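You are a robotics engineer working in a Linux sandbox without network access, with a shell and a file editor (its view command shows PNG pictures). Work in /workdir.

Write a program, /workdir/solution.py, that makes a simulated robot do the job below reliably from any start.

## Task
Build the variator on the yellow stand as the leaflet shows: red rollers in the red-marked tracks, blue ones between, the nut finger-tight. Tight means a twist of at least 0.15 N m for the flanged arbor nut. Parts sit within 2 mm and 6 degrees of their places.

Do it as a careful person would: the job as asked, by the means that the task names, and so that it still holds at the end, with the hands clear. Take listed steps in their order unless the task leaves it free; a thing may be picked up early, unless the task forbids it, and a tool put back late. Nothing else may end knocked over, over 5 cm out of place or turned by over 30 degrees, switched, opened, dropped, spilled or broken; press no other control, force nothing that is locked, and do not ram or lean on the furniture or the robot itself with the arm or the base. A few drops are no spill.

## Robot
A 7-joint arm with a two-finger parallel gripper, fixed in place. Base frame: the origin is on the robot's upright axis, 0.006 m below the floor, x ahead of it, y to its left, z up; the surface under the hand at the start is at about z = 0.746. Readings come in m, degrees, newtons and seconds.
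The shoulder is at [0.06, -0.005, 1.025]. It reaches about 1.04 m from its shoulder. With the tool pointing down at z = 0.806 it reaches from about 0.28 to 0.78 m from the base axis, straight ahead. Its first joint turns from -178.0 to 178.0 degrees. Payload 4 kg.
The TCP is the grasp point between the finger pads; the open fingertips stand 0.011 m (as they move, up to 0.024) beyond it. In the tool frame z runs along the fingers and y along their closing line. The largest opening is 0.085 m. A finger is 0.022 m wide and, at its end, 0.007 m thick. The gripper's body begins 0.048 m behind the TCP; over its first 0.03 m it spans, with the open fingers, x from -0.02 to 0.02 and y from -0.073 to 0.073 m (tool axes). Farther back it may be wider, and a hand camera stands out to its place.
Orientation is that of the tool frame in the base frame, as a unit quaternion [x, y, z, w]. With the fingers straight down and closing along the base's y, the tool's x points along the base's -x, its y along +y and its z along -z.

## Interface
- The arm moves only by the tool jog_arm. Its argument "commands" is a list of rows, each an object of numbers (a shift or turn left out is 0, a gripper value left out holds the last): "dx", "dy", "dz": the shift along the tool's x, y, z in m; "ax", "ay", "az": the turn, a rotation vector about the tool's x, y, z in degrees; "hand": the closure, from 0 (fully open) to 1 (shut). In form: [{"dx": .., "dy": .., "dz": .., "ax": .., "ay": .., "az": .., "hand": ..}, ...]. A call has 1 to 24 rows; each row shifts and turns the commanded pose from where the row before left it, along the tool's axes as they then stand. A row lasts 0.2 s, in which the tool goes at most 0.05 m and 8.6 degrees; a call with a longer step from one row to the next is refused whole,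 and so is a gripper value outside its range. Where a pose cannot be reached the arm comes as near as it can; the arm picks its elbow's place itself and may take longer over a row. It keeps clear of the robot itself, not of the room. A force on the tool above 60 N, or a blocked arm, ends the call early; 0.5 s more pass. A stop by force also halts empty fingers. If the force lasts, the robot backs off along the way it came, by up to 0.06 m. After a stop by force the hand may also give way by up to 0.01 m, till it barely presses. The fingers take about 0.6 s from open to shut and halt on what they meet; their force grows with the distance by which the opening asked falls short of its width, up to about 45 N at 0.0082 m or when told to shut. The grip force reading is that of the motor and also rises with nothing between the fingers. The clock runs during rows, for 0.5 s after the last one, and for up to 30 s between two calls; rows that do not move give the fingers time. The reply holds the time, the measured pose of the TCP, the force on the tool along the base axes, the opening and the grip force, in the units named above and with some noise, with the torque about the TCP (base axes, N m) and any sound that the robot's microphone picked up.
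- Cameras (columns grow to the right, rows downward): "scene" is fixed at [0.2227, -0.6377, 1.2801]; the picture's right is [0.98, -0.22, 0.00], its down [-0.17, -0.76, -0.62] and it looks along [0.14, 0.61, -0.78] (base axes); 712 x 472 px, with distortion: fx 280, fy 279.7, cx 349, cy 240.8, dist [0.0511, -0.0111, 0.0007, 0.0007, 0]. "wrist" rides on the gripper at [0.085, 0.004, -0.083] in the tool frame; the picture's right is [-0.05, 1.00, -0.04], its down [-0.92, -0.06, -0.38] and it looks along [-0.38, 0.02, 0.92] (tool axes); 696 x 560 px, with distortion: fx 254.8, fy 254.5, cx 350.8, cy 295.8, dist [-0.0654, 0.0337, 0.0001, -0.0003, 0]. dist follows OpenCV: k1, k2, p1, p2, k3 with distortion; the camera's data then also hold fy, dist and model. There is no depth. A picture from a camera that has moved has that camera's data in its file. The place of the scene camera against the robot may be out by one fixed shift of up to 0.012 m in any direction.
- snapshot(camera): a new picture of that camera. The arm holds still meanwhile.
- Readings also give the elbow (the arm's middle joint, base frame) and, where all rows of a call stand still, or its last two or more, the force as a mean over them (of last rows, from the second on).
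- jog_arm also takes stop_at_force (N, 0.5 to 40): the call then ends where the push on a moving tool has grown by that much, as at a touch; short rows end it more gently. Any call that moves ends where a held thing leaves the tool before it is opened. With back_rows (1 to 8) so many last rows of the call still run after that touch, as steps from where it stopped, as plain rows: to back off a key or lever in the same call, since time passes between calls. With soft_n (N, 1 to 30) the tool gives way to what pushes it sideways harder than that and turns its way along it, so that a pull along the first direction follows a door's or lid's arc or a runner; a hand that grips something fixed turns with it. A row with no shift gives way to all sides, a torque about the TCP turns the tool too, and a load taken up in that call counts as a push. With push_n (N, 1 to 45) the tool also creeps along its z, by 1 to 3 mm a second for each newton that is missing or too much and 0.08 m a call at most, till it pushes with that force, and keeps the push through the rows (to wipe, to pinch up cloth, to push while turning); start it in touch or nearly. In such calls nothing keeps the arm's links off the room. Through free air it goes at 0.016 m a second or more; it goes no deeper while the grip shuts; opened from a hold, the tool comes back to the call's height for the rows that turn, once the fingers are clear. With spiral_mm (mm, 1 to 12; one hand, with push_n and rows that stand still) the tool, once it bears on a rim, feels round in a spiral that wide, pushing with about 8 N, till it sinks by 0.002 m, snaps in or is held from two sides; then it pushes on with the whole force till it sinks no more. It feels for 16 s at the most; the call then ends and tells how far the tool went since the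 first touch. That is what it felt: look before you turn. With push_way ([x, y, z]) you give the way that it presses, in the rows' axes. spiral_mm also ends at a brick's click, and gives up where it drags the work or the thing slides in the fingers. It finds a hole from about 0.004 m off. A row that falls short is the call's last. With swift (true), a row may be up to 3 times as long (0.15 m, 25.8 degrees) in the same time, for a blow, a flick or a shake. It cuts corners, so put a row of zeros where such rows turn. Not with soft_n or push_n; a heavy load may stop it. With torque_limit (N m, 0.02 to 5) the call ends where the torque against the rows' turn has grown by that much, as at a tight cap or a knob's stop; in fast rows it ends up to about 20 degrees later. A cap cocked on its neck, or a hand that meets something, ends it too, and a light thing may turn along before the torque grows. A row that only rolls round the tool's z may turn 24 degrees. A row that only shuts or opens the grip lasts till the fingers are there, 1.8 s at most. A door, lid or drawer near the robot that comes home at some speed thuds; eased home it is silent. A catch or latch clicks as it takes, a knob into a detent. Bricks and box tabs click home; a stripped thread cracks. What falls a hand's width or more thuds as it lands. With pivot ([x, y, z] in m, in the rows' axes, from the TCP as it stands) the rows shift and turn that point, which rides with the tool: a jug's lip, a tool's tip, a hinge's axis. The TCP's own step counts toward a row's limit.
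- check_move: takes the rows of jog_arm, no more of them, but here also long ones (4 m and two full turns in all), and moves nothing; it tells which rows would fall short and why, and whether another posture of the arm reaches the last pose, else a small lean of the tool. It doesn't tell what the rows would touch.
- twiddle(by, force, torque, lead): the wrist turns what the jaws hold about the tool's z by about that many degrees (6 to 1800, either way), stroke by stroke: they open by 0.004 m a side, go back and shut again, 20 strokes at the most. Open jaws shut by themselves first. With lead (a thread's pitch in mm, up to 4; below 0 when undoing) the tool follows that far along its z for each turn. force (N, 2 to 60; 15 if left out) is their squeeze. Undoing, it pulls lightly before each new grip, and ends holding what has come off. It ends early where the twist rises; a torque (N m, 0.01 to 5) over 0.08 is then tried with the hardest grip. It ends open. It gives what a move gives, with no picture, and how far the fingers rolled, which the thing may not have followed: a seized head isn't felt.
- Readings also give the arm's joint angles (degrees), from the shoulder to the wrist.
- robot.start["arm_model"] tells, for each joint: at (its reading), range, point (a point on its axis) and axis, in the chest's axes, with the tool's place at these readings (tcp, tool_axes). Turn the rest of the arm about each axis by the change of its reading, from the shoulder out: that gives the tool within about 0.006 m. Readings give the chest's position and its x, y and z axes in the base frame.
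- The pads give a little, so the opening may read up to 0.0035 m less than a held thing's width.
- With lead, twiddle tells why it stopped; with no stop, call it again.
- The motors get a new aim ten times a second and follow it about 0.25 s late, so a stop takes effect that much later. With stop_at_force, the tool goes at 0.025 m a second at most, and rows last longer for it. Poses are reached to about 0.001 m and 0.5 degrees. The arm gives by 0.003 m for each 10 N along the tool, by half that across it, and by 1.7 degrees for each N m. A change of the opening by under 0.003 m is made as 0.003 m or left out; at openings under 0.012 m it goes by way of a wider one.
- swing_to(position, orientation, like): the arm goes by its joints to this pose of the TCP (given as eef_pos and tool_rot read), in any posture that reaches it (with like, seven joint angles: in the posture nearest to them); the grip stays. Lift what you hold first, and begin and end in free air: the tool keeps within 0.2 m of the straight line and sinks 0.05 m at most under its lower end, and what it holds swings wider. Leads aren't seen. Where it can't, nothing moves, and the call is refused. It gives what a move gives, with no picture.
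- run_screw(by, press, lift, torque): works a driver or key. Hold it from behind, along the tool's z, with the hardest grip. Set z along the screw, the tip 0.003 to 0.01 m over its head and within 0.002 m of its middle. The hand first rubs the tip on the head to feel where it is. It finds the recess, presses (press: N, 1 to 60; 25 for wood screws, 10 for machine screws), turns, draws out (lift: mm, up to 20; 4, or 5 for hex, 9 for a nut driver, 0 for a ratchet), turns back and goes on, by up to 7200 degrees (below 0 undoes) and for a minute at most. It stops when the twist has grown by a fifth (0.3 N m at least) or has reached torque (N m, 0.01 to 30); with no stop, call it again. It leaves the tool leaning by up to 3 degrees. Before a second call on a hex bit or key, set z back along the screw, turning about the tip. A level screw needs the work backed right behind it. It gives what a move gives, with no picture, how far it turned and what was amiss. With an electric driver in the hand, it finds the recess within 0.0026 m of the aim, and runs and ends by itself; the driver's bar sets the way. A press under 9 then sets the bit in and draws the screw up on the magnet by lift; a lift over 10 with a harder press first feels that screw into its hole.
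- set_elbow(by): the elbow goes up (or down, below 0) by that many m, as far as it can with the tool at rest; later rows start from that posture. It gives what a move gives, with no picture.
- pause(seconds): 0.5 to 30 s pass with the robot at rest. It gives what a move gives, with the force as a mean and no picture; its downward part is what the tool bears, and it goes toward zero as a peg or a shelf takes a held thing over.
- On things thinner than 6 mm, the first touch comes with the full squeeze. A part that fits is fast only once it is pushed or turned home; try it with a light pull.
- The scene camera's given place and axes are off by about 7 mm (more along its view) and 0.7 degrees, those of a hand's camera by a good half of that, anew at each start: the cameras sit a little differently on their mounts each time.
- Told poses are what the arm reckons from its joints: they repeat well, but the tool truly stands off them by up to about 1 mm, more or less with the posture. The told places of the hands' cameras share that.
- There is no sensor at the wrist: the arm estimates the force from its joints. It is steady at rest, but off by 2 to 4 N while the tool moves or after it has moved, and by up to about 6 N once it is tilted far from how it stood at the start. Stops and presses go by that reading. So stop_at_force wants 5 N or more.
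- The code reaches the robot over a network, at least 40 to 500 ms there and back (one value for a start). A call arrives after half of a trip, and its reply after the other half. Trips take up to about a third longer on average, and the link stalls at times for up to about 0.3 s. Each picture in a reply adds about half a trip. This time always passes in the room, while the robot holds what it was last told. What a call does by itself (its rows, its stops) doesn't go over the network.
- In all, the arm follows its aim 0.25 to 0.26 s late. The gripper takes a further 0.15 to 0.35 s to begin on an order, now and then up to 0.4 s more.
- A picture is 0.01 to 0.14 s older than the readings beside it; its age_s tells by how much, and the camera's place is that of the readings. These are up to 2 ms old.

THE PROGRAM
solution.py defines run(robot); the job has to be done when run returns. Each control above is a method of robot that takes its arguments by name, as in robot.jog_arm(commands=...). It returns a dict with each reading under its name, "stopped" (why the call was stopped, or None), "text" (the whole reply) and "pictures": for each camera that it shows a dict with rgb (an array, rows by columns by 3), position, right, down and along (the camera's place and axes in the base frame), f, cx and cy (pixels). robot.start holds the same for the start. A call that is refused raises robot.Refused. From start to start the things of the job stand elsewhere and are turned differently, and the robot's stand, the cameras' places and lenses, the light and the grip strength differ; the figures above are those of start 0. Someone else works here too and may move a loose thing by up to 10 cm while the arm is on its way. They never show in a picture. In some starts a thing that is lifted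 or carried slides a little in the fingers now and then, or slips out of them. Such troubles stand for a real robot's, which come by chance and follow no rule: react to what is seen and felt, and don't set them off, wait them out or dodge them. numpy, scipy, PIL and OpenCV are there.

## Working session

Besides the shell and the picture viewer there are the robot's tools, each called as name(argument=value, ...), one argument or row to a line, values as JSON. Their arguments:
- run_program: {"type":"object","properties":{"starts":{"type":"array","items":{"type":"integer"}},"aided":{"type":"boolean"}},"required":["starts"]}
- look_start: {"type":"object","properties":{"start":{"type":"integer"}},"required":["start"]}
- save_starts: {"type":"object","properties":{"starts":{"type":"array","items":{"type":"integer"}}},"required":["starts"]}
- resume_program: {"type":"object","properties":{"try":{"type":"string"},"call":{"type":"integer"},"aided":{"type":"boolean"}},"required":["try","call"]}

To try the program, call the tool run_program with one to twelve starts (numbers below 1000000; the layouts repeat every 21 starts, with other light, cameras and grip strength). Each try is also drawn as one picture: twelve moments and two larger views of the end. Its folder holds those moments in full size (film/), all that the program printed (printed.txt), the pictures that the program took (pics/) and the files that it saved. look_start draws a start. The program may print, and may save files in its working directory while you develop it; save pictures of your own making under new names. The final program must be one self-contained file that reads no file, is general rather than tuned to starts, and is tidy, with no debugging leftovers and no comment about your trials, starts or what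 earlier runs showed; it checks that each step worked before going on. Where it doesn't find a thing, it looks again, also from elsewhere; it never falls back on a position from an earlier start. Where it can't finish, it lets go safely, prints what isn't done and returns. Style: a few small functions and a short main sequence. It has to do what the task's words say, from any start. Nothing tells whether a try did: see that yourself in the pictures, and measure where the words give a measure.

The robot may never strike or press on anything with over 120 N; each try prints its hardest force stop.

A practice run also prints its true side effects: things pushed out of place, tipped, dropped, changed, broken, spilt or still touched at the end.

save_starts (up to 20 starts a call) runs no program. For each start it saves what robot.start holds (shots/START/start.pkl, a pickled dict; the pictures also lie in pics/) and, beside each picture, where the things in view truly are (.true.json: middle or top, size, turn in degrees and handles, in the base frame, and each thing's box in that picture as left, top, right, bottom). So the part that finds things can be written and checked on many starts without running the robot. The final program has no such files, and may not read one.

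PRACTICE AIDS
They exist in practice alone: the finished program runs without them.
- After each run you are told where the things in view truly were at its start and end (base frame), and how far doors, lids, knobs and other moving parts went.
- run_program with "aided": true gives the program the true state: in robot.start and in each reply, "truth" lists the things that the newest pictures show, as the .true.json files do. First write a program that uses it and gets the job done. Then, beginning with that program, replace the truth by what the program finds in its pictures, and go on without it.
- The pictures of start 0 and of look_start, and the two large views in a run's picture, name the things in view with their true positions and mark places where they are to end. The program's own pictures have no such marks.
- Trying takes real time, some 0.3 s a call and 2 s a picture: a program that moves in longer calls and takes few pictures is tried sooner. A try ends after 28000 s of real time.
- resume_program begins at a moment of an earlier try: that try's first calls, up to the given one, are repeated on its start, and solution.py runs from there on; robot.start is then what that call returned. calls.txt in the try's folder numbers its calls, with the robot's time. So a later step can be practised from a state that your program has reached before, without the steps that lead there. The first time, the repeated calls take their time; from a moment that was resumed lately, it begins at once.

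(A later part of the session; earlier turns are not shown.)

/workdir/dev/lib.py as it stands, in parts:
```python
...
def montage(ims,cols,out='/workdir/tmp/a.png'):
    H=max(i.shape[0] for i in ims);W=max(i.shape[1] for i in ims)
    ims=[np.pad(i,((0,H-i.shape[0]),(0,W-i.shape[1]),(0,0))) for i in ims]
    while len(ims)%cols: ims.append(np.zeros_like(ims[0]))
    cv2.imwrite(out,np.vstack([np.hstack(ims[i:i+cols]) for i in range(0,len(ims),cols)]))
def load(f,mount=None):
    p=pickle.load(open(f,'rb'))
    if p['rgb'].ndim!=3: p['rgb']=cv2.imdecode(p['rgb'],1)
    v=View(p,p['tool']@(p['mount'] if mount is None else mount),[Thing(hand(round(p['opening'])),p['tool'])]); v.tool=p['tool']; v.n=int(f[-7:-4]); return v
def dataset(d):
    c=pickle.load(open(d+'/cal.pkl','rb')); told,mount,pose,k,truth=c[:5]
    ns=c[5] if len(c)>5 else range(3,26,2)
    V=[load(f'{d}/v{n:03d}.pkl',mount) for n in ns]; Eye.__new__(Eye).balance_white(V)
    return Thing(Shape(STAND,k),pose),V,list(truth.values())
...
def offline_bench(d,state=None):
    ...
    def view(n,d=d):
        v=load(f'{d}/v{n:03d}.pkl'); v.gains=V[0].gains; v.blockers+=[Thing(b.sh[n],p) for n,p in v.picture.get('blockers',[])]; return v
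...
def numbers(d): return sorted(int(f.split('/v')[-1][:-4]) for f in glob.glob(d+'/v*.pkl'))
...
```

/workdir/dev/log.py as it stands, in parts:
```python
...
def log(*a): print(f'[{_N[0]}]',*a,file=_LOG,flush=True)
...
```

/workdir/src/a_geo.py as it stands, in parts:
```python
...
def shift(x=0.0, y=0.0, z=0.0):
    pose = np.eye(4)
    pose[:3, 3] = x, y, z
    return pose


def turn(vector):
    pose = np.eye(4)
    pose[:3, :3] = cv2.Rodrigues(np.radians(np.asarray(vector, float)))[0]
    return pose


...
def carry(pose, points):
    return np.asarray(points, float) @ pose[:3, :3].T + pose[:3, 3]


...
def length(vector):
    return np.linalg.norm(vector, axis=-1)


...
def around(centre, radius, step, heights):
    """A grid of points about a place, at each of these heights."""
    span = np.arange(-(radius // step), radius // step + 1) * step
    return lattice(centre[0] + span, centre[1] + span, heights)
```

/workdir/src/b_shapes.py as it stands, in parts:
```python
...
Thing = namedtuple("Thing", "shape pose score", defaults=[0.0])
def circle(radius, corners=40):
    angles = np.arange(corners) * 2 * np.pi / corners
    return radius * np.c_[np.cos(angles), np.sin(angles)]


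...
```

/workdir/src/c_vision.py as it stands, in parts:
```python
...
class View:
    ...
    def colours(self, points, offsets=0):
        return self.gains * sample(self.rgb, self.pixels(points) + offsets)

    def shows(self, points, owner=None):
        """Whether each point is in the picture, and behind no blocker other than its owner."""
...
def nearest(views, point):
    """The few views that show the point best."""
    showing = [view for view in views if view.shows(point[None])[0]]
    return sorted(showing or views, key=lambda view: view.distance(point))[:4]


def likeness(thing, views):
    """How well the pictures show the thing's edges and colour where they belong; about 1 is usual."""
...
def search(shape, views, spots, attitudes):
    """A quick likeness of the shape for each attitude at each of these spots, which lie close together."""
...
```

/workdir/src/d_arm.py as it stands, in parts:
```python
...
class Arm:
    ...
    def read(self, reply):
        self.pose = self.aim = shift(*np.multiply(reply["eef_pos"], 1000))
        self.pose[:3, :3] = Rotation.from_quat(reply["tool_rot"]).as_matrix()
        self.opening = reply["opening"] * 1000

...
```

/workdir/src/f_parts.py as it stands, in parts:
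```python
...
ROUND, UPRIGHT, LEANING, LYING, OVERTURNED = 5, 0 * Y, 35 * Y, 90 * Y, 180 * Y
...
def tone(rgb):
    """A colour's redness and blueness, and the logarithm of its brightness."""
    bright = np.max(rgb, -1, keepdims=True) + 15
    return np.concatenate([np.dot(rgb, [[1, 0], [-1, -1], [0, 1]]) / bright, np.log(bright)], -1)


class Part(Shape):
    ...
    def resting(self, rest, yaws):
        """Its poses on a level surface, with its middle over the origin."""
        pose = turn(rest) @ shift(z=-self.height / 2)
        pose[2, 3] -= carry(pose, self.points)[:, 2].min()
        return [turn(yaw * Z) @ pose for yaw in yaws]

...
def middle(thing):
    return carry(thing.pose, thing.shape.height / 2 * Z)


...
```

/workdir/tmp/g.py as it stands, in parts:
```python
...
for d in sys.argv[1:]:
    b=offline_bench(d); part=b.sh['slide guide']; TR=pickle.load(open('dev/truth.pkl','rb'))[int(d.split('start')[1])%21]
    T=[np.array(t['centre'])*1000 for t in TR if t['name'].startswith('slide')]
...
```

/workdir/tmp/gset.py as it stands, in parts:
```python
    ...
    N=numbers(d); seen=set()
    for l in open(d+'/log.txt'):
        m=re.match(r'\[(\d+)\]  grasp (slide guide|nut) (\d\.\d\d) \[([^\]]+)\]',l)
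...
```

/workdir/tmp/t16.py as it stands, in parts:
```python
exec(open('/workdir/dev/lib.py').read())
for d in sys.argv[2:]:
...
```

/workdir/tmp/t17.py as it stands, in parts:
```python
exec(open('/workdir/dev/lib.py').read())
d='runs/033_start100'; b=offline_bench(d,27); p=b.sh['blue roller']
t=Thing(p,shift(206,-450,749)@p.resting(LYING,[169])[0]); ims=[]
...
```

View /workdir/tmp/a.png

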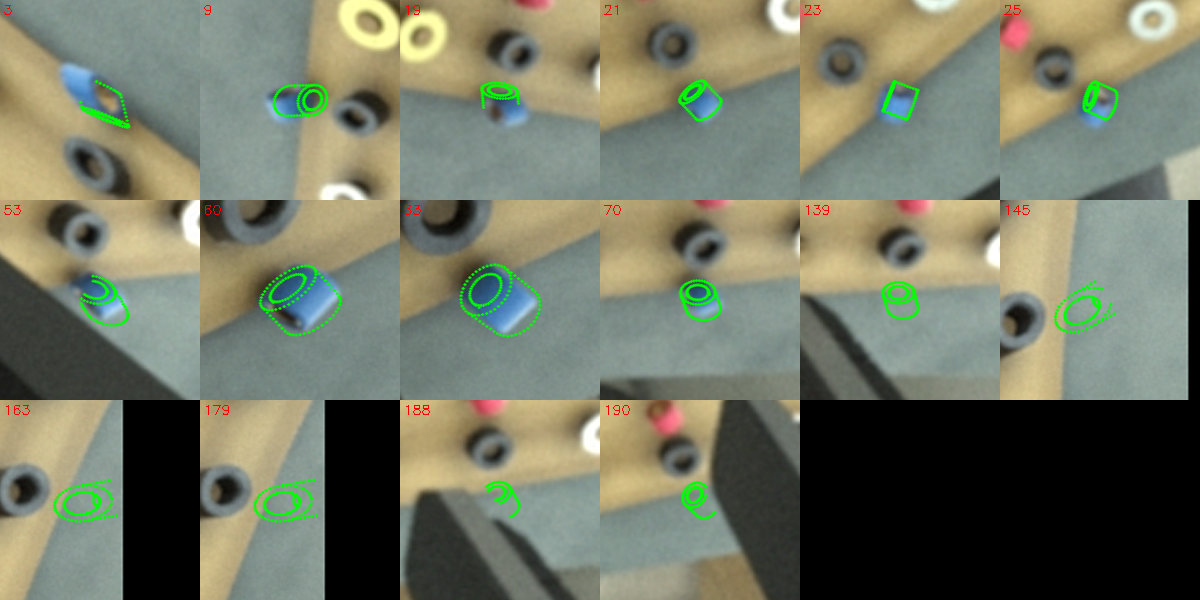

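```bash
cd /workdir && grep -E '^\[(26|28|69|71|10[0-9]|11[0-9]|13[0-9])\]' runs/033_start100/log.txt | grep -E 'jog|swing' | tr -s ' ' | sed 's/ F \[.*q347/ q347/' | cut -c1-110 | awk 'NR%3==1'; cat > tmp/t18.py <<'E'
exec(open('/workdir/dev/lib.py').read())
T=pickle.load(open('dev/truth.pkl','rb'))
for L,ts in sorted(T.items()):
    ts=list(ts.values()) if isinstance(ts,dict) else ts
    B=[t for t in ts if t['name']=='roller board']
    if not B: print(L,'no board'); continue
    B=B[0]
    if L==0: print(B)
    P=inv(shift(*np.array(B['centre'])*1000)@turn(B['yaw']*Z)); half=np.array(B['size'][:2])*500; row=[]
    for t in ts:
        if t['name'].split()[0] in('red','blue','slide','short','flanged','brass'):
            q=carry(P,np.array(t['centre'])*1000); m=(half-np.abs(q[:2])).min()
            if m<12: row.append(f"{t['name'].split()[0]} {m:.0f} z{q[2]:.0f}")
    print(L,half,len(ts),row)
for d in ('runs/032_start79','runs/031_start79'):
    b=offline_bench(d,27); p=b.sh['blue roller']; t=Thing(p,shift(206,-450,749)@p.resting(LYING,[79])[0])
    import re
    tm={int(l[1:l.index(']')]):float(re.search(r' t ([\d.]+)',l)[1]) for l in open(d+'/log.txt') if re.search(r' t ([\d.]+)',l)}
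    print([(n,tm.get(n-1),round(float(likeness(t,[v])),2)) for n in numbers(d)[1:] if n<330 for v in [b.view(n)] if v.shows(middle(t)[None])[0]])
E
python3 tmp/t18.py
```

```text
[26] swing_to 0 [ 468.5 -512.2 985.3] q347 [0.4, 57.6, 0.1] t 58.3 
[71] jog_arm 6 [ 535.9 -405.3 886. ] q347 [1.2, 56.8, -0.1] t 153.3 
[102] jog_arm 1 [ 535.2 -404.6 817.9] q347 [1.9, 61.9, -0.2] t 198.8 
[105] jog_arm 5 {'stop_at_force': 7} [ 536. -404.7 813.1] q347 [2.1, 60.8, -0.2] t 203.1 STOP
[108] swing_to 0 [ 472.8 -296.3 939.4] q347 [0.3, 82.4, 1.1] t 209.0 
[111] jog_arm 9 {'stop_at_force': 7} [ 473.4 -297.8 766.2] q347 [0.9, 92.7, 1.3] t 215.3 STOP
[114] jog_arm 5 [ 473.5 -297.1 940.1] q347 [1.5, 82.4, 1.3] t 219.3 
[117] jog_arm 4 [ 450.5 -225.6 822. ] q347 [2.8, 124.2, -12.1] t 224.3 
[132] jog_arm 24 {'stop_at_force': 7} [ 538.9 -406.1 895. ] q347 [0.5, 81.8, -1.2] t 240.3 STOP
[134] jog_arm 2 [ 538.5 -406.4 939.1] q347 [0.6, 78.3, -1.0] t 242.1 
[136] swing_to 0 [ 601.8 -404. 976.8] q347 [0.4, 30.4, 0.6] t 247.1 
0 no board
1 no board
2 no board
3 no board
4 no board
5 no board
6 no board
7 no board
8 no board
9 no board
10 [113. 123.] 18 ['blue 6 z7']
11 no board
12 no board
13 no board
14 no board
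15 no board
16 no board
17 no board
18 no board
19 no board
[(9, 29.0, -0.02), (19, 44.9, 0.1), (21, 47.2, 0.51), (23, 49.2, 0.25), (25, 52.1, 0.31), (50, 111.0, 0.89), (63, 129.9, 0.92), (65, 131.3, 0.78), (88, 177.6, 0.72), (91, 180.6, 0.82), (96, 186.4, 0.71), (103, 196.7, 0.71), (105, 198.8, 0.74), (107, 200.6, 0.82), (138, 260.0, -0.0), (141, 263.0, -0.0), (146, 268.9, -0.0), (173, 305.1, -0.0), (175, 307.3, -0.0), (177, 309.3, -0.0), (181, 316.5, -0.0), (184, 319.8, -0.08), (234, 421.6, -0.0), (236, 423.7, -0.0), (238, 425.6, -0.0), (261, 483.4, -0.0), (264, 486.8, -0.0), (269, 493.1, -0.0), (276, 502.8, -0.0), (278, 505.0, -0.0), (280, 506.8, -0.0), (292, 553.2, -0.0), (300, 579.4, -0.0), (302, 581.5, -0.0), (304, 583.3, -0.0), (308, 617.9, -0.18), (323, 635.7, -0.0), (325, 637.6, -0.0), (327, 639.6, -0.0)]
[(9, 28.9, -0.0), (11, 35.9, 0.35), (19, 46.5, 0.13), (21, 48.7, 0.63), (23, 50.7, 0.33), (25, 53.7, 0.22), (50, 114.6, 0.89), (53, 117.1, 0.98), (55, 119.0, 0.98), (57, 120.6, 0.88), (91, 182.8, 0.47), (96, 188.5, 0.64), (103, 198.3, 0.54), (105, 200.3, 0.92), (107, 202.1, 0.48), (169, 329.1, 0.6), (174, 334.8, 0.62), (201, 370.3, 0.83), (203, 372.4, 0.91), (205, 374.6, 0.57), (209, 381.4, 0.71), (212, 384.9, 1.13), (243, 442.6, 0.75), (245, 444.7, 0.71), (247, 446.6, 0.7), (272, 489.1, -0.0), (274, 491.4, -0.0), (301, 535.6, -0.0), (303, 538.0, -0.0)]
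```

```bash
cd /workdir && grep -E '^\[(9[6-9]|100|12[0-7])\]' runs/032_start79/log.txt | tr -s ' ' | sed 's/ F \[.*w / w /' | cut -c1-140; echo;  grep -E '^\[(24[89]|25[0-9])\]' runs/031_start79/log.txt | tr -s ' ' | sed 's/ F \[.*w / w /' | cut -c1-140; ls shots | wc -l; ls runs | grep -E 'start(16|37|58|79|100)$'; python3 - <<'E'
import json,glob
f=glob.glob('/workdir/shots/16/pics/*.true.json')
for g in f:
    d=json.load(open(g)); d=d if isinstance(d,list) else d.get('things',d)
    print(g,[(t['name'][:12],t['centre']) for t in d if 'board' in t['name'] or 'blue' in t['name']])
E
```

```text
[97] jog_arm 2 [ 412.1 -402. 864. ] w 22.3 18.7 q347 [0.9, 83.1, 0.1] t 187.6 
[98] jog_arm 5 [ 412.3 -401.6 863.9] w 22.3 18.7 q347 [-38.9, 111.1, 45.1] t 189.2 
[98] FAULT drop
[99] jog_arm 1 [ 412. -401.8 863.7] w 29.9 0.1 q347 [-38.9, 111.0, 45.1] t 190.4 
[99] TEXT jog_arm ['heard: thud']
[99] ATTEMPT boss
[100] jog_arm 3 [ 412.4 -401.9 941.2] w 29.9 0.1 q347 [-37.1, 106.6, 39.5] t 191.8 
[120] jog_arm 3 [ 411.8 -457.9 813.9] w 29.9 0.0 q347 [-5.4, 105.5, -132.3] t 225.1 
[121] jog_arm 5 {'stop_at_force': 7} [ 412.2 -457.7 790.9] w 29.9 0.0 q347 [-6.8, 105.8, -131.1] t 226.7 
[122] grasp boss 0.92 [ 421.6 -464.9 12. ] r589 t88 truth[-0.3 0.1 0.2] t90 | tilt -25 yaw -155 w 22.5 0s
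[123] jog_arm 1 [ 412. -459.4 788.7] w 29.9 0.0 q347 [-11.0, 103.4, -128.8] t 228.6 
[124] jog_arm 7 {'stop_at_force': 7} [ 412.8 -458.8 775. ] w 29.9 0.0 q347 [-11.5, 103.6, -127.9] t 230.8 STOP
[125] jog_arm 1 [ 412.7 -459. 775.5] w 22.3 18.4 q347 [-11.5, 103.6, -128.0] t 232.0 
[125] TEXT jog_arm ['heard: thud']
[126] jog_arm 3 [ 412.5 -458.4 805.1] w 22.3 18.6 q347 [-9.5, 103.2, -128.8] t 233.2 
[126] TROUBLE regrasp
[126] ATTEMPT boss
[126] LAY_DOWN
[127] jog_arm 5 [ 412. -458.3 941.9] w 22.3 18.9 q347 [-2.2, 95.7, -136.5] t 235.2 

[248] swing_to 0 [ 430.9 -481.3 941.7] w 85.3 0.0 q347 [-1.0, 19.1, -53.1] t 452.0 
[249] jog_arm 1 [ 431. -481.2 941.4] w 22.0 0.1 q347 [-1.0, 19.1, -53.1] t 453.4 
[250] jog_arm 4 [ 442.3 -496.5 853. ] w 22.0 0.2 q347 [-0.4, 17.7, -50.5] t 454.8 
[252] jog_arm 2 [ 442.7 -496.5 811.9] w 22.0 0.0 q347 [-0.2, 21.6, -48.3] t 456.4 
[253] jog_arm 5 {'stop_at_force': 7} [ 443. -496.6 789.8] w 22.0 0.1 q347 [-0.1, 22.6, -47.5] t 458.0 
[254] grasp slide guide 0.81 [ 445.1 -489.5 5.9] r623 t90 truth[ 0. -1. -0.2] t90 | tilt -30 yaw -59 w 15.0 0s
[255] jog_arm 1 [ 441.6 -497.2 786.1] w 22.0 0.1 q347 [-0.1, 24.0, -47.6] t 460.2 
[256] jog_arm 7 {'stop_at_force': 7} [ 441.5 -496.5 775.9] w 22.3 0.1 q347 [-0.1, 24.5, -47.2] t 462.3 STOP
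[256] TROUBLE something is in the way of the fingers
[256] ATTEMPT slide guide
[256] grasp slide guide 0.81 [ 445.1 -489.5 5.9] r623 t90 truth[ 1. 0.1 -0.1] t90 | tilt 0 yaw 31 w 13.2 0s
[257] jog_arm 6 [ 433.5 -485.5 941.8] w 22.0 0.1 q347 [-1.0, 15.0, -55.0] t 464.4 
[257] TEXT jog_arm ['heard: thud, thud']
[258] swing_to 0 [ 405.7 -425.8 940.9] w 22.0 0.1 q347 [-0.7, 73.1, 29.3] t 469.4 
[259] jog_arm 1 [ 405.7 -425.8 941. ] w 19.1 0.1 q347 [-0.7, 73.1, 29.3] t 470.7 
40
031_start79
032_start79
033_start100
/workdir/shots/16/pics/000_wrist.true.json [('blue weight ', [0.302, -0.503, 0.758]), ('blue weight ', [0.206, -0.45, 0.758])]
/workdir/shots/16/pics/000_scene.true.json [('blue weight ', [0.302, -0.503, 0.758]), ('blue weight ', [0.206, -0.45, 0.758])]
```

```bash
cd /workdir && cat > tmp/t19.py <<'E'
exec(open('/workdir/dev/lib.py').read())
import os
seen={}
for f in sorted(glob.glob('runs/*/cal.pkl'),reverse=True):
    d=os.path.dirname(f); L=int(d.split('start')[1])%21
    seen.setdefault(L,[]).append(d)
TT=pickle.load(open('dev/truth.pkl','rb'))
for L,ds in sorted(seen.items()):
  for d in ds[:3 if L==16 else 1]:
    stand,V,_=dataset(d); ts=TT[L]; ts=list(ts.values()) if isinstance(ts,dict) else ts; row=[]
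    for t in ts:
        if 'weight' not in t['name']: continue
        foot=np.array(t['centre'])*1000-8.4*Z
        ring=foot+np.c_[circle(18,24),np.zeros(24)]
        ground=np.median([tone(v.colours(ring)) for v in nearest(V,foot)],0)
        dd=length(ground-np.roll(ground,12,0))
        row.append(f'{np.quantile(dd,.25):.2f}/{np.median(dd):.2f}@{foot[2]-stand.pose[2,3]:.0f}')
    print(L,d,*row)
E
python3 tmp/t19.py
```

```text
0 runs/019_start0 0.03/0.08@10 0.06/0.07@9 0.03/0.04@9 0.07/0.11@9 0.03/0.04@9 0.04/0.07@9
1 runs/023_start1 0.07/0.10@10 0.04/0.05@10 0.05/0.08@10 0.04/0.06@10 0.04/0.08@10 0.07/0.10@10
2 runs/028_start65 0.07/0.16@10 0.06/0.13@10 0.03/0.05@10 0.48/0.55@10 0.15/0.19@10 0.08/0.16@10
3 runs/023_start3 0.03/0.07@11 0.03/0.05@11 0.03/0.09@11 0.05/0.07@11 0.09/0.45@11 0.06/0.10@11
4 runs/027_start67 0.13/0.16@10 0.16/0.21@10 0.03/0.09@10 0.05/0.09@10 0.02/0.05@10 0.06/0.09@10
5 runs/028_start68 0.05/0.06@9 0.29/0.54@9 0.10/0.12@9 0.38/0.51@9 0.06/0.11@9 0.05/0.09@9
6 runs/027_start69 0.09/0.16@9 0.06/0.09@9 0.16/0.40@9 0.02/0.04@9 0.24/0.31@-2 0.05/0.06@9
7 runs/027_start70 0.05/0.07@8 0.05/0.12@8 0.05/0.09@8 0.03/0.04@8 0.03/0.06@8 0.03/0.08@8
8 runs/028_start71 0.04/0.11@10 0.04/0.08@10 0.04/0.07@10 0.05/0.08@10 0.07/0.49@10 0.02/0.08@10
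9 runs/027_start72 0.16/0.24@9 0.08/0.11@9 0.08/0.10@9 0.11/0.14@9 0.10/0.33@9 0.05/0.08@9
10 runs/027_start73 0.02/0.03@9 0.04/0.06@10 0.18/0.27@10 0.38/0.47@10 0.06/0.11@10 0.06/0.12@10
11 runs/028_start74 0.04/0.06@9 0.06/0.08@9 0.04/0.07@9 0.06/0.09@9 0.05/0.08@9 0.05/0.10@9
12 runs/033_start96 0.04/0.05@11 0.04/0.05@11 0.04/0.05@11 0.05/0.07@11 0.08/0.11@11 0.03/0.10@11
13 runs/033_start97 0.03/0.05@8 0.09/0.11@8 0.08/0.11@8 0.07/0.10@8 0.08/0.14@8 0.04/0.05@8
14 runs/033_start98 0.03/0.09@9 0.08/0.14@9 0.06/0.09@9 0.04/0.09@9 0.02/0.04@9 0.07/0.12@9
15 runs/033_start99 0.07/0.13@9 0.26/0.41@9 0.08/0.11@9 0.09/0.14@9 0.07/0.12@9 0.05/0.08@9
16 runs/033_start100 0.06/0.11@10 0.06/0.09@10 0.05/0.07@10 0.05/0.11@10 0.29/0.34@10 0.08/0.31@10
16 runs/032_start79 0.05/0.09@9 0.12/0.14@9 0.03/0.06@9 0.07/0.10@9 0.41/0.45@9 0.10/0.42@9
16 runs/031_start79 0.04/0.09@9 0.13/0.14@9 0.03/0.05@9 0.06/0.09@9 0.42/0.46@9 0.08/0.40@9
17 runs/031_start80 0.17/0.33@10 0.17/0.48@10 0.03/0.10@10 0.04/0.09@10 0.05/0.08@10 0.05/0.09@10
18 runs/032_start81 0.06/0.08@9 0.14/0.17@9 0.11/0.13@9 0.05/0.08@9 0.10/0.14@9 0.03/0.07@9
```

```bash
cd /workdir && cat > tmp/t20.py <<'E'
exec(open('/workdir/dev/lib.py').read())
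TT=pickle.load(open('dev/truth.pkl','rb')); ims=[]
for d,idx in (('028_start65',[3]),('023_start3',[4]),('028_start68',[1,3]),('027_start69',[2]),('028_start71',[4]),('027_start73',[3]),('033_start99',[1]),('033_start100',[4,5]),('031_start80',[0,1])):
    L=int(d.split('start')[1])%21; stand,V,_=dataset('runs/'+d); ts=TT[L]; ts=[t for t in (ts.values() if isinstance(ts,dict) else ts) if 'weight' in t['name']]
    for i in idx:
        t=ts[i]; foot=np.array(t['centre'])*1000-8.4*Z
        g=around(foot,36,.25,[foot[2]])[:,:,0]
        im=np.median([v.colours(g) for v in nearest(V,foot)],0).clip(0,255).astype(np.uint8)[:,:,::-1].copy(); c=len(im)//2
        cv2.circle(im,(c,c),2,(0,255,0),-1); a=np.radians(t['yaw']); cv2.line(im,(c,c),(int(c+30*np.sin(a)),int(c+30*np.cos(a))),(0,255,0))
        cv2.putText(im,f'{L} {i} {foot[:2].round()}',(3,14),0,.45,(0,0,255),1); ims.append(im)
montage(ims,4)
E
python3 tmp/t20.py
```

```text
(no output)
```

View /workdir/tmp/a.png

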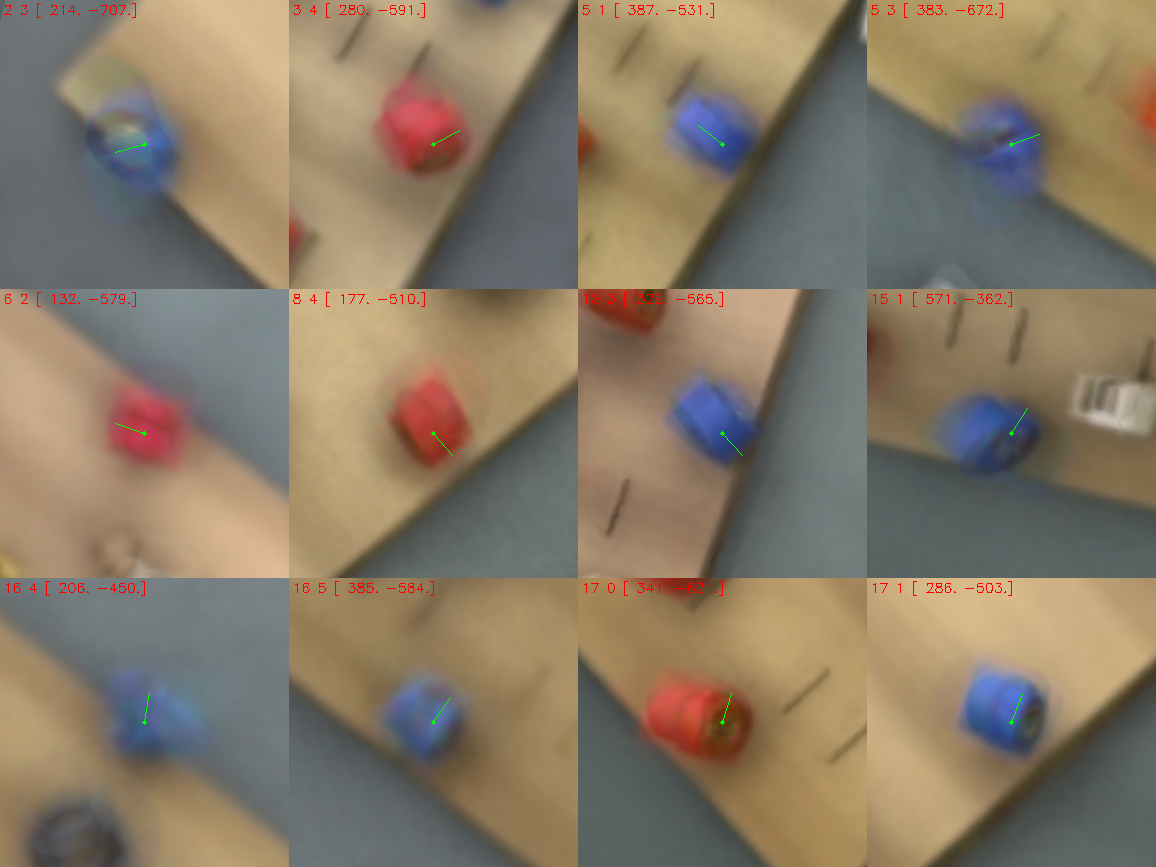

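```bash
cd /workdir && grep -E '^\[(3[4-9]|4[0-9]|5[0-3]|6[3-9]|7[0-6])\]' runs/033_start100/log.txt | tr -s ' ' | sed 's/ M \[.*w / w /; s/q347.*t / t /' | cut -c1-150; for p in finned shim boss movable red blue ramp slide collar washer nut; do echo -n "$p: "; for f in runs/02[5-9]*/log.txt runs/033*/log.txt; do awk -v p=$p '$2=="ATTEMPT"{c=$3} $2=="insert"&&c==p{v=$NF; gsub(/[][]/,"",v); printf "%s ",v}' $f; done; echo; done
```

```text
[34] grasp finned face 0.92 [ 789.7 -233.4 22.5] r766 t8 truth[-0.8 0. -0. ] t8 | tilt 12 yaw -16 w 28.7 0s
[35] jog_arm 1 [ 792.4 -235.3 811.9] F [0.7, 1.0, -0.6] w 35.3 0.0  t 99.1 
[36] jog_arm 7 {'stop_at_force': 7} [ 792.4 -236.1 793.8] F [0.7, -0.2, -0.5] w 35.3 0.0  t 101.1 
[37] jog_arm 1 [ 792.4 -235.9 794.8] F [0.6, -0.1, 0.2] w 28.4 40.2  t 102.3 
[38] jog_arm 3 [ 792. -235.8 824.2] F [1.1, -0.1, -3.0] w 28.4 39.7  t 103.5 
[39] jog_arm 4 [ 777.8 -232. 940.1] F [1.7, 0.3, -2.1] w 28.4 39.7  t 105.1 
[40] swing_to 0 [ 490.4 -364.8 939. ] F [-0.1, -0.1, -1.2] w 28.4 39.7  t 109.4 
[42] jog_arm 5 [ 534.9 -404.5 913.6] F [0.1, 0.8, -2.5] w 28.4 39.5  t 111.3 
[43] register [ 0.4 -0.3 0.1]
[43] hold [ 0.1 -0.2 0.4] [-0.1 -1.2 -0.2] 0.74 truth[-1.2 0.6 -1.1] t0
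[44] jog_arm 1 [ 533.7 -404.1 914.4] F [0.5, -0.1, -2.2] w 28.4 40.7  t 112.8 
[45] jog_arm 24 {'stop_at_force': 7} [ 534.6 -403.9 867.8] F [-0.3, 0.0, -1.7] w 28.4 40.1  t 118.4 
[46] jog_arm 24 {'stop_at_force': 7} [ 534.9 -404. 821.6] F [1.4, -0.7, -1.6] w 28.4 40.5  t 123.8 
[47] jog_arm 6 {'stop_at_force': 7} [ 534.8 -404. 809.8] F [-1.3, -0.4, -0.7] w 28.4 39.7  t 125.6 
[47] insert [0.3]
[48] jog_arm 1 [ 534.9 -404.1 810. ] F [-1.6, -0.2, 1.2] w 32.8 0.1  t 126.8 
[49] jog_arm 3 [ 533.9 -404. 835.4] F [-0.1, -0.5, -0.6] w 32.8 0.1  t 128.0 
[51] jog_arm 3 [ 533.9 -403.6 914.6] F [1.0, 0.3, -1.7] w 32.8 0.0  t 129.4 
[52] jog_arm 2 [ 522.6 -347.8 925.2] F [0.3, -0.4, 0.0] w 32.8 0.1  t 130.4 
[63] grasp shim 1.10 [ 277.6 -416.2 18.4] r470 t0 truth[-0.4 0.5 -0.9] t0 | tilt 0 yaw -2 w 30.2 0s
[64] jog_arm 1 [ 276.9 -417. 795.8] F [0.9, -0.1, -0.7] w 36.7 0.0  t 142.6 
[65] jog_arm 7 {'stop_at_force': 7} [ 277.3 -416.2 777.1] F [0.0, 0.6, -0.7] w 36.7 0.2  t 144.6 
[66] jog_arm 1 [ 277.3 -416.3 777.3] F [0.1, 0.7, -0.3] w 29.5 35.6  t 145.8 
[67] jog_arm 3 [ 277.1 -416. 807.3] F [0.2, -0.2, 0.0] w 29.5 35.2  t 147.0 
[68] jog_arm 5 [ 277.2 -415.8 940.1] F [1.0, 1.0, -0.6] w 29.5 35.5  t 148.6 
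[69] swing_to 0 [ 490.2 -365.3 939.6] F [0.4, -0.6, -1.0] w 29.5 35.4  t 151.1 
[71] jog_arm 6 [ 535.9 -405.3 886. ] F [0.6, 0.9, -1.2] w 29.5 36.0  t 153.3 
[72] register [-0.6 0.3 0.1]
[72] hold [-0.1 -0. 0. ] [ 0. 0.4 -0. ] 0.83 truth[-0.5 0.6 -1.1] t0
[73] jog_arm 1 [ 536. -405.2 886.4] F [0.7, 0.7, -1.0] w 29.5 35.4  t 154.4 
[74] jog_arm 24 {'stop_at_force': 7} [ 535.8 -404.7 837.7] F [1.1, 0.2, 0.8] w 29.5 35.2  t 159.9 
[75] jog_arm 16 {'stop_at_force': 7} [ 535.7 -405. 813.5] F [0.5, -0.4, 0.2] w 29.5 35.5  t 163.7 STOP
[76] jog_arm 1 [ 535.6 -404.9 817.2] F [0.9, -0.8, -1.1] w 29.5 35.4  t 165.3 
finned: -2.9 -1.9 -0.0 -2.8 -2.7 -0.9 -0.1 -1.1 -0.3 0.3 -0.8 -1.1 -0.5 -0.5 
shim: -1.0 -0.4 0.3 -2.0 -2.1 -0.2 3.4 76.8 -0.7 0.6 -0.4 1.8 
boss: -0.4 -0.1 -0.6 0.1 -0.5 -1.3 -1.6 -1.7 -0.1 3.3 -0.2 -0.4 -0.8 
movable: -0.4 -0.9 -0.4 -0.3 1.5 -1.0 -1.7 -1.3 0.2 -0.2 0.0 0.3 
red: -0.5 -0.4 -0.7 -1.1 -1.9 -1.3 -0.8 -0.8 -1.9 -0.2 -1.6 -1.0 -0.5 -1.9 -1.7 -1.1 -1.3 -0.7 -0.4 -1.9 -1.4 1.6 0.1 0.7 -0.7 -2.1 -1.5 -2.0 -1.2 -1.3 -1.6 -2.2 -0.8 -1.3 -1.5 -0.8 
blue: -1.6 -0.9 -1.4 -1.3 -0.3 -1.4 -1.5 -1.9 -2.4 -1.2 -0.6 -0.4 -2.3 -1.0 -1.7 -1.4 -2.0 -1.3 -1.2 -1.1 -0.7 0.8 -0.0 -1.5 -1.2 -0.9 -2.2 -1.5 -1.0 -0.7 -1.6 -0.9 -0.3 -3.2 0.0 
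ramp: -0.5 -0.7 -0.9 -0.4 0.5 -0.8 -0.4 -0.6 1.0 -0.3 0.8 -1.0 
slide: -3.4 -2.8 -1.8 -2.2 -1.2 -0.9 -2.0 3.8 4.8 -2.4 -1.2 -0.7 -2.5 -2.1 -1.5 -1.5 -1.5 -1.4 -1.3 -2.2 -0.5 -1.4 -1.9 0.9 -2.1 -1.9 -2.1 -3.4 -0.9 -0.9 -1.6 -2.0 -1.3 -1.6 -2.7 -2.8 
collar: -0.4 0.4 -0.3 -0.7 0.6 -1.1 -1.2 1.0 1.6 -0.3 -0.3 
washer: 0.6 0.3 0.6 0.5 0.7 0.3 0.0 0.8 0.5 0.2 0.7 
nut: 1.5 -0.5 1.1 1.0 1.5 2.2 -0.3 2.3 1.9 2.3 1.8 
```

```bash
cd /workdir && for f in runs/02[5-9]*/log.txt runs/033*/log.txt; do grep -q twiddle $f && { echo $f; awk '$2=="ATTEMPT"{c=$3} c=="nut"' $f | grep -E -B1 ' insert | twiddle 0|hold' | grep -v '^--' | tr -s ' ' | sed 's/{.*}//; s/q347.*t [0-9.]*//' | grep -v -E 'TEXT|face' | cut -c1-130; }; done | tail -62
```

```text
[665] twiddle 0  [ 346.3 -544.5 879.6] F [-2.8, -1.3, 1.3] M [0.28, -0.56, -0.12] w 28.1 0.0  STOP
runs/027_start72/log.txt
[563] hold [-0.4 0. 0.1] [ 0.1 0.8 -0.2] 1.14 
[565] jog_arm 10  [ 565.9 -385. 883.1] F [1.2, -0.5, 0.5] M [0.08, 0.17, 0.11] w 18.9 26.2  STOP
[565] insert [1.0]
[566] twiddle 0  [ 566.5 -385.9 880.1] F [-1.7, -1.6, -0.1] M [0.1, -0.18, 0.13] w 29.1 0.0  
[567] twiddle 0  [ 566.1 -385.6 876.3] F [-0.4, 0.3, -1.0] M [-0.16, -0.01, 0.03] w 29.1 0.0  
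[568] twiddle 0  [ 566.4 -385.1 874.7] F [-1.7, -0.2, -0.2] M [-0.06, -0.37, 0.04] w 29.7 0.0  STOP
runs/027_start73/log.txt
[563] hold [-0.4 0.1 0. ] [-0. -1.7 0.1] 0.27 
[565] jog_arm 11  [ 425.3 -451.8 877.6] F [2.2, 0.5, 2.1] M [-0.21, 0.24, 0.18] w 18.6 22.8  STOP
[565] insert [1.5]
[566] twiddle 0  [ 426.4 -452.6 875.4] F [1.5, -0.1, 0.5] M [-0.04, 0.16, -0.08] w 28.9 0.0  
[567] twiddle 0  [ 426.7 -452.1 874.1] F [2.3, -1.0, 1.9] M [0.08, 0.31, -0.19] w 28.9 0.1  
[568] twiddle 0  [ 426.6 -452.6 874.2] F [1.7, 0.4, 0.3] M [-0.2, 0.18, -0.06] w 28.9 0.1  STOP
runs/028_start68/log.txt
[1028] hold [ 0.6 -0.3 0.1] [-0.1 -1.6 -0.2] 0.37 truth[ 1.1 0.3 -0.9] t0
[1030] jog_arm 10  [ 476. -386.8 885.4] F [-0.5, 0.5, 1.7] M [-0.22, -0.07, -0.01] w 17.6 26.9  STOP
[1030] insert [2.2]
[1031] twiddle 0  [ 476.9 -387. 884.9] F [-0.6, -0.4, 0.2] M [-0.04, -0.11, -0.29] w 27.5 0.1  
[1032] twiddle 0  [ 477. -387.1 882.6] F [0.8, -0.3, -0.2] M [-0.04, 0.05, -0.06] w 27.5 0.1  
[1033] twiddle 0  [ 476.7 -387.2 883.6] F [0.6, 0.3, 1.5] M [-0.24, 0.02, -0.22] w 0.0 23.3  STOP
[1034] twiddle 0  [ 476.7 -387.2 883.7] F [0.4, 0.5, 0.7] M [-0.25, 0.04, -0.24] w 0.0 23.2  STOP
[1035] twiddle 0  [ 476.7 -387.2 883.7] F [0.4, 0.5, 0.6] M [-0.25, 0.04, -0.2] w 0.0 23.5  STOP
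[1036] twiddle 0  [ 476.7 -387.2 883.7] F [0.4, 0.5, 0.6] M [-0.24, 0.02, -0.21] w 0.0 23.7  STOP
runs/033_start100/log.txt
[778] hold [-0.4 -0. 0.1] [-0. -2.1 -0.2] 0.72 
[790] jog_arm 6  [ 534.4 -404.2 877.7] F [1.8, 1.3, 3.1] M [0.04, 0.26, 0.12] w 18.0 41.1  
[790] insert [3.2, 4.8, 4.9, 4.7, 4.7, -0.3]
[791] twiddle 0  [ 535.9 -404.7 875.3] F [0.6, 1.0, 0.9] M [-0.09, 0.2, 0.1] w 28.1 0.0  
[792] twiddle 0  [ 535.3 -404. 872.5] F [0.5, 0.5, 1.6] M [0.17, 0.14, -0.09] w 28.1 0.1  
[793] twiddle 0  [ 535.4 -404.1 870.7] F [1.0, 1.2, 0.7] M [0.02, 0.16, -0.16] w 28.1 0.0  STOP
runs/033_start96/log.txt
[615] hold [ 0.2 -0.1 0.2] [ 0. -0.9 -0. ] 1.19 
[617] jog_arm 10  [ 451.5 -547.2 884.4] F [0.2, -1.5, 2.0] M [0.14, 0.07, 0.03] w 18.7 37.0  STOP
[617] insert [2.3]
[618] twiddle 0  [ 451.9 -547.6 881.8] F [1.2, -0.5, -0.4] M [-0.03, 0.41, -0.06] w 28.9 0.0  
[619] twiddle 0  [ 451.7 -547.3 879.2] F [1.1, 0.5, 1.2] M [-0.11, 0.21, -0.05] w 28.9 0.1  
[620] twiddle 0  [ 451.9 -547.8 877.8] F [0.0, -1.1, 1.4] M [0.08, 0.15, -0.08] w 29.1 0.0  STOP
runs/033_start97/log.txt
[638] hold [-0.5 -0.1 -0. ] [ 0.1 -1.8 -0.2] 1.16 truth[0.1 0.6 0.3] t0
[640] jog_arm 10  [ 455.7 -492.9 877.2] F [0.3, 1.2, 0.9] M [-0.24, 0.09, 0.03] w 17.7 31.0  STOP
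[640] insert [1.9]
[641] twiddle 0  [ 455.4 -491.7 875.1] F [0.5, 1.3, 0.1] M [-0.08, 0.09, -0.02] w 27.5 0.1  
[642] twiddle 0  [ 456.1 -492.3 872.4] F [-0.9, 1.5, -0.7] M [-0.24, 0.13, 0.02] w 27.5 0.0  
[643] twiddle 0  [ 455.9 -491.8 870.2] F [0.1, 0.9, -0.5] M [-0.11, 0.2, 0.05] w 27.9 0.1  STOP
runs/033_start98/log.txt
[500] hold [-0.7 -0.1 0.1] [-0. -2. -0.1] 0.88 
[502] jog_arm 10  [ 372.9 -515.2 870.1] F [0.8, -0.7, 0.3] M [0.0, 0.04, 0.26] w 17.9 25.1  STOP
[502] insert [2.3]
[503] twiddle 0  [ 373.3 -514.9 867.8] F [-0.6, 0.5, -1.1] M [-0.08, -0.11, 0.2] w 28.0 0.1  
[504] twiddle 0  [ 374.2 -516.3 866.1] F [0.0, 0.6, -2.5] M [-0.29, 0.2, 0.04] w 28.3 0.1  
[505] twiddle 0  [ 373.1 -513.8 865.8] F [-1.7, -1.4, -0.8] M [0.29, -0.07, -0.03] w 28.0 0.0  
[506] twiddle 0  [ 375. -514.8 865.9] F [-1.7, -1.5, -0.9] M [0.22, -0.24, 0.01] w 31.1 0.0  
[507] twiddle 0  [ 373.4 -515.8 866.6] F [0.6, 1.3, 0.1] M [-0.23, 0.35, 0.01] w 28.3 0.0  STOP
runs/033_start99/log.txt
[506] hold [-0.7 0. 0.1] [ 0. -0.8 -0.1] 1.18 
[508] jog_arm 10  [482.2 -87.3 881.6] F [0.5, -0.8, 2.1] M [0.09, 0.01, -0.03] w 17.5 39.8  STOP
[508] insert [1.8]
[509] twiddle 0  [481.4 -86.3 880. ] F [-0.7, 0.7, 1.5] M [-0.16, -0.17, 0.01] w 27.7 0.3  
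[510] twiddle 0  [481.9 -86.6 877.7] F [-0.9, -1.4, 2.1] M [0.08, -0.13, 0.03] w 27.7 0.0  
[511] twiddle 0  [481.8 -86.9 876.2] F [-1.2, -0.5, 0.2] M [-0.05, -0.21, -0.02] w 27.7 0.2  STOP
```

```bash
cd /workdir && grep cal runs/028_start68/log.txt | head -1; awk '$2=="ATTEMPT"{c=$3} c=="nut"' runs/028_start68/log.txt | tr -s ' ' | sed 's/{.*}//; s/q347.*t [0-9.]*//; s/ M \[[^]]*\]//' | grep -v -E 'swing|register' | cut -c1-200 | tail -42; echo;  awk '$2=="ATTEMPT"{c=$3} c=="nut"' runs/033_start98/log.txt | grep -E 'TEXT' | cut -c1-250
```

```text
[27] cal [-1.45 -0.68  1.44  0.42  0.06 -0.34] [ 476.7 -386.9  746.7] lean[0. 0.] yaw-157.1 k 0.923 0.96
[1006] jog_arm 1 [ 286.8 -671.7 946.5] F [0.1, 1.0, 0.3] w 85.1 0.1  
[1012] look_for nut 5s 0.94 [ 284. -673. 17.] t0 
[1012] grasp nut 0.94 [ 284.3 -673.4 17.2] r710 t0 | tilt 0 yaw -25 w 17.5 0s
[1014] jog_arm 1 [ 335.8 -618.9 946.9] F [-1.2, 0.1, 0.2] w 24.8 0.1  
[1015] jog_arm 4 [ 336.2 -618.9 840.5] F [-0.2, 0.6, 0.2] w 24.8 0.2  
[1017] jog_arm 3 [ 284.1 -672.5 829.9] F [0.7, 1.3, 0.2] w 24.8 0.0  
[1018] jog_arm 5  [ 283.9 -673. 807.7] F [-0.3, 0.3, 2.4] w 24.8 0.1  
[1019] grasp nut 1.05 [ 283.9 -673.4 13.9] r710 t0 truth[ 0.7 -1.1 -1.4] t0 | tilt 0 yaw -17 w 17.5 0s
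[1020] jog_arm 1 [ 283.4 -673.6 800.2] F [0.2, 0.8, 0.5] w 24.8 0.1  
[1021] jog_arm 7  [ 283.9 -673.4 784.6] F [-0.2, 0.5, 4.6] w 24.8 0.1  
[1022] jog_arm 1 [ 283.2 -674.4 785.1] F [-0.9, 0.2, 4.8] w 17.6 26.1  
[1023] jog_arm 3 [ 283.8 -672.6 812.7] F [-0.6, 0.1, -0.5] w 17.6 25.6  
[1024] jog_arm 5 [ 276.9 -654.1 945.5] F [0.8, 0.1, 1.4] w 17.6 26.1  
[1027] jog_arm 5 [ 478. -387.4 900.8] F [-1.3, 1.5, 0.1] w 17.6 26.5  
[1028] face [ 0.1 0.2 -0.2] [0. 0. 0.] 0.79 err 0.6 spin -7.6
[1028] hold [ 0.6 -0.3 0.1] [-0.1 -1.6 -0.2] 0.37 truth[ 1.1 0.3 -0.9] t0
[1029] jog_arm 1 [ 476.2 -386.9 899.4] F [-1.1, 0.9, 0.3] w 17.6 27.0  
[1030] jog_arm 10  [ 476. -386.8 885.4] F [-0.5, 0.5, 1.7] w 17.6 26.9  STOP
[1030] insert [2.2]
[1031] twiddle 0  [ 476.9 -387. 884.9] F [-0.6, -0.4, 0.2] w 27.5 0.1  
[1031] TEXT twiddle ['fingers rolled: 920.0', 'strokes: 6']
[1032] twiddle 0  [ 477. -387.1 882.6] F [0.8, -0.3, -0.2] w 27.5 0.1  
[1032] TEXT twiddle ['fingers rolled: 900.0', 'strokes: 6']
[1033] twiddle 0  [ 476.7 -387.2 883.6] F [0.6, 0.3, 1.5] w 0.0 23.3  STOP
[1033] TEXT twiddle ['fingers rolled: 543.0', 'strokes: 5', 'stopped: the grip shut on nothing']
[1034] twiddle 0  [ 476.7 -387.2 883.7] F [0.4, 0.5, 0.7] w 0.0 23.2  STOP
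[1034] TEXT twiddle ['fingers rolled: 0.0', 'strokes: 0', 'stopped: the jaws are shut, and hold nothing']
[1035] twiddle 0  [ 476.7 -387.2 883.7] F [0.4, 0.5, 0.6] w 0.0 23.5  STOP
[1035] TEXT twiddle ['fingers rolled: 0.0', 'strokes: 0', 'stopped: the jaws are shut, and hold nothing']
[1036] twiddle 0  [ 476.7 -387.2 883.7] F [0.4, 0.5, 0.6] w 0.0 23.7  STOP
[1036] TEXT twiddle ['fingers rolled: 0.0', 'strokes: 0', 'stopped: the jaws are shut, and hold nothing']
[1036] TROUBLE it does not become tight
[1036] ATTEMPT nut
[1036] SEEK
[1037] jog_arm 3 [ 476.4 -386.5 946.7] F [-0.1, 0.8, -0.6] w 0.0 23.5  
[1038] jog_arm 1 [ 476.5 -386.7 946.6] F [0.0, 0.9, 0.1] w 85.1 0.0  
[1044] look_for nut 35s MISSING
[1045] jog_arm 1 [ 446.3 -446. 977.7] F [1.5, 0.3, 0.1] w 85.1 0.0  
[1051] look_for nut 36s MISSING
[1067] look_for nut 64s MISSING
[1067] confirm [-0.2 -0.4 0.3] 1.01 truth[ 0.7 -0.6 1.1] t0 
[1067] END cpu 584 mem 440

[503] TEXT twiddle ['fingers rolled: 890.0', 'strokes: 6']
[504] TEXT twiddle ['fingers rolled: 910.0', 'strokes: 6']
[505] TEXT twiddle ['fingers rolled: 720.0', 'strokes: 5']
[506] TEXT twiddle ['fingers rolled: 328.0', 'strokes: 8']
[507] TEXT twiddle ['fingers rolled: 127.0', 'strokes: 5', 'stopped: the twist at the wrist rose to the torque asked for']
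```

```bash
cd /workdir && grep -E '^\[(35[0-9]|36[0-9]|37[0-2])\]' runs/033_start96/log.txt | tr -s ' ' | sed 's/ M \[.*w / w /; s/q347.*t / t /' | cut -c1-150; python3 - <<'E'
import pickle,numpy as np
for n in (352,359,361,366,370,372):
    try: p=pickle.load(open(f'/workdir/runs/033_start96/v{n}.pkl','rb'))
    except: continue
    print(n,[(t['name'][:7],t['centre'],t['tilt'],t['yaw']) for t in p['truth'] if t['name'][:5] in('slide','notch')])
E
grep -h -E 'insert \[.*(3\.8|4\.8)\]' runs/02[5-9]*/log.txt
```

```text
[350] jog_arm 2 [ 329.7 -588.2 823.6] F [-0.2, 0.2, -0.3] w 22.9 0.1  t 600.5 
[351] jog_arm 5 {'stop_at_force': 7} [ 329.6 -587.8 801. ] F [0.4, -1.2, 1.7] w 22.9 0.0  t 602.2 
[352] grasp slide guide 0.95 [ 329.4 -587.4 17.3] r646 t0 truth[-0.6 -0.4 0. ] t0 | tilt -0 yaw -54 w 15.9 0s
[353] jog_arm 1 [ 329.3 -587.7 798. ] F [-0.5, 0.8, 0.7] w 22.9 0.0  t 604.9 
[354] jog_arm 7 {'stop_at_force': 7} [ 328.8 -587.9 779.9] F [-2.0, -0.3, 1.9] w 22.9 0.1  t 607.2 
[355] jog_arm 1 [ 329.2 -588. 780.2] F [-1.0, -1.5, 2.3] w 16.1 41.2  t 608.5 
[356] jog_arm 3 [ 329.2 -587.3 810.4] F [0.2, -1.0, 0.3] w 16.1 41.1  t 609.7 
[357] jog_arm 5 [ 329.1 -587. 939.2] F [0.3, 0.7, 0.4] w 16.1 41.1  t 611.6 
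[358] swing_to 0 [ 436.6 -444.8 939.1] F [1.9, 0.6, 0.9] w 16.1 41.0  t 613.6 
[360] jog_arm 5 [ 444.9 -503.7 903.5] F [-0.7, -0.2, 1.1] w 16.1 41.6  t 616.4 
[361] register [0.2 0.8 0.1]
[361] face [ 0. -0.2 0.2] [-0. -0. -0.1] 0.60 err 0.0 spin -1.8
[362] jog_arm 1 [ 446.1 -503.3 903.6] F [-0.9, -1.3, 0.1] w 16.1 41.6  t 618.1 
[363] jog_arm 24 {'stop_at_force': 7} [ 445.9 -503.5 857.8] F [3.3, -0.3, 1.5] w 16.1 41.3  t 623.8 
[364] jog_arm 4 {'stop_at_force': 7} [ 445.9 -504.2 851.9] F [0.9, -1.0, 2.6] w 16.1 41.5  t 625.2 
[364] insert [0.9]
[365] jog_arm 1 [ 445.4 -503.3 849.8] F [0.7, 0.4, 0.7] w 20.0 0.0  t 626.5 
[366] jog_arm 3 [ 445.8 -503.4 874.9] F [2.1, -1.4, 1.6] w 20.0 0.1  t 628.0 
[368] jog_arm 1 [ 445.5 -502.7 902.4] F [-0.6, -1.5, 0.7] w 20.0 0.0  t 629.2 
[369] jog_arm 2 [ 474.1 -454. 910.9] F [0.5, -0.5, 0.8] w 20.0 0.1  t 631.0 
[371] jog_arm 3 [ 396.2 -409.7 911.8] F [2.4, -0.6, 3.5] w 20.0 0.1  t 632.7 
[372] NOT CONFIRMED [-1.6 0.4 0.4] -0.01 0.05 0.84 truth[ 1.5 -0.5 3.8] t7 FREE 1.04 [ 0. -0.2 2.9] lean[-6.4 1.2] yaw0.6
[372] TROUBLE it does not lie in its seat
[372] ATTEMPT slide guide
[372] SEEK
352 [('notched', [0.452, -0.548, 0.828], 0, 102.0), ('slide g', [0.33, -0.587, 0.756], 0, 62.0), ('slide g', [0.266, -0.657, 0.756], 0, 23.0), ('slide g', [0.304, -0.729, 0.756], 0, 151.0)]
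359 [('notched', [0.452, -0.548, 0.828], 0, 102.0), ('slide g', [0.436, -0.444, 0.915], 0, 98.0), ('slide g', [0.266, -0.657, 0.756], 0, 23.0)]
361 [('notched', [0.452, -0.548, 0.828], 0, 102.0), ('slide g', [0.445, -0.502, 0.88], 0, 99.0), ('slide g', [0.266, -0.657, 0.756], 0, 23.0)]
370 [('notched', [0.452, -0.548, 0.828], 0, 102.0), ('slide g', [0.445, -0.503, 0.831], 7, 98.0), ('slide g', [0.266, -0.657, 0.756], 0, 23.0)]
372 [('notched', [0.452, -0.548, 0.828], 0, 102.0), ('slide g', [0.445, -0.503, 0.831], 7, 98.0)]
[430]  insert [9.2, 8.5, 6.5, 8.4, 5.8, 4.8, 5.5, 5.1, 3.6, 3.1, 3.2, 3.2, 3.8, 3.4, 3.9, 3.8]
[488]  insert [8.4, 8.5, 9.0, 8.6, 9.0, 8.6, 8.8, 8.5, 8.7, 8.7, 9.3, 8.7, 9.0, 9.1, 4.9, 4.8]
```

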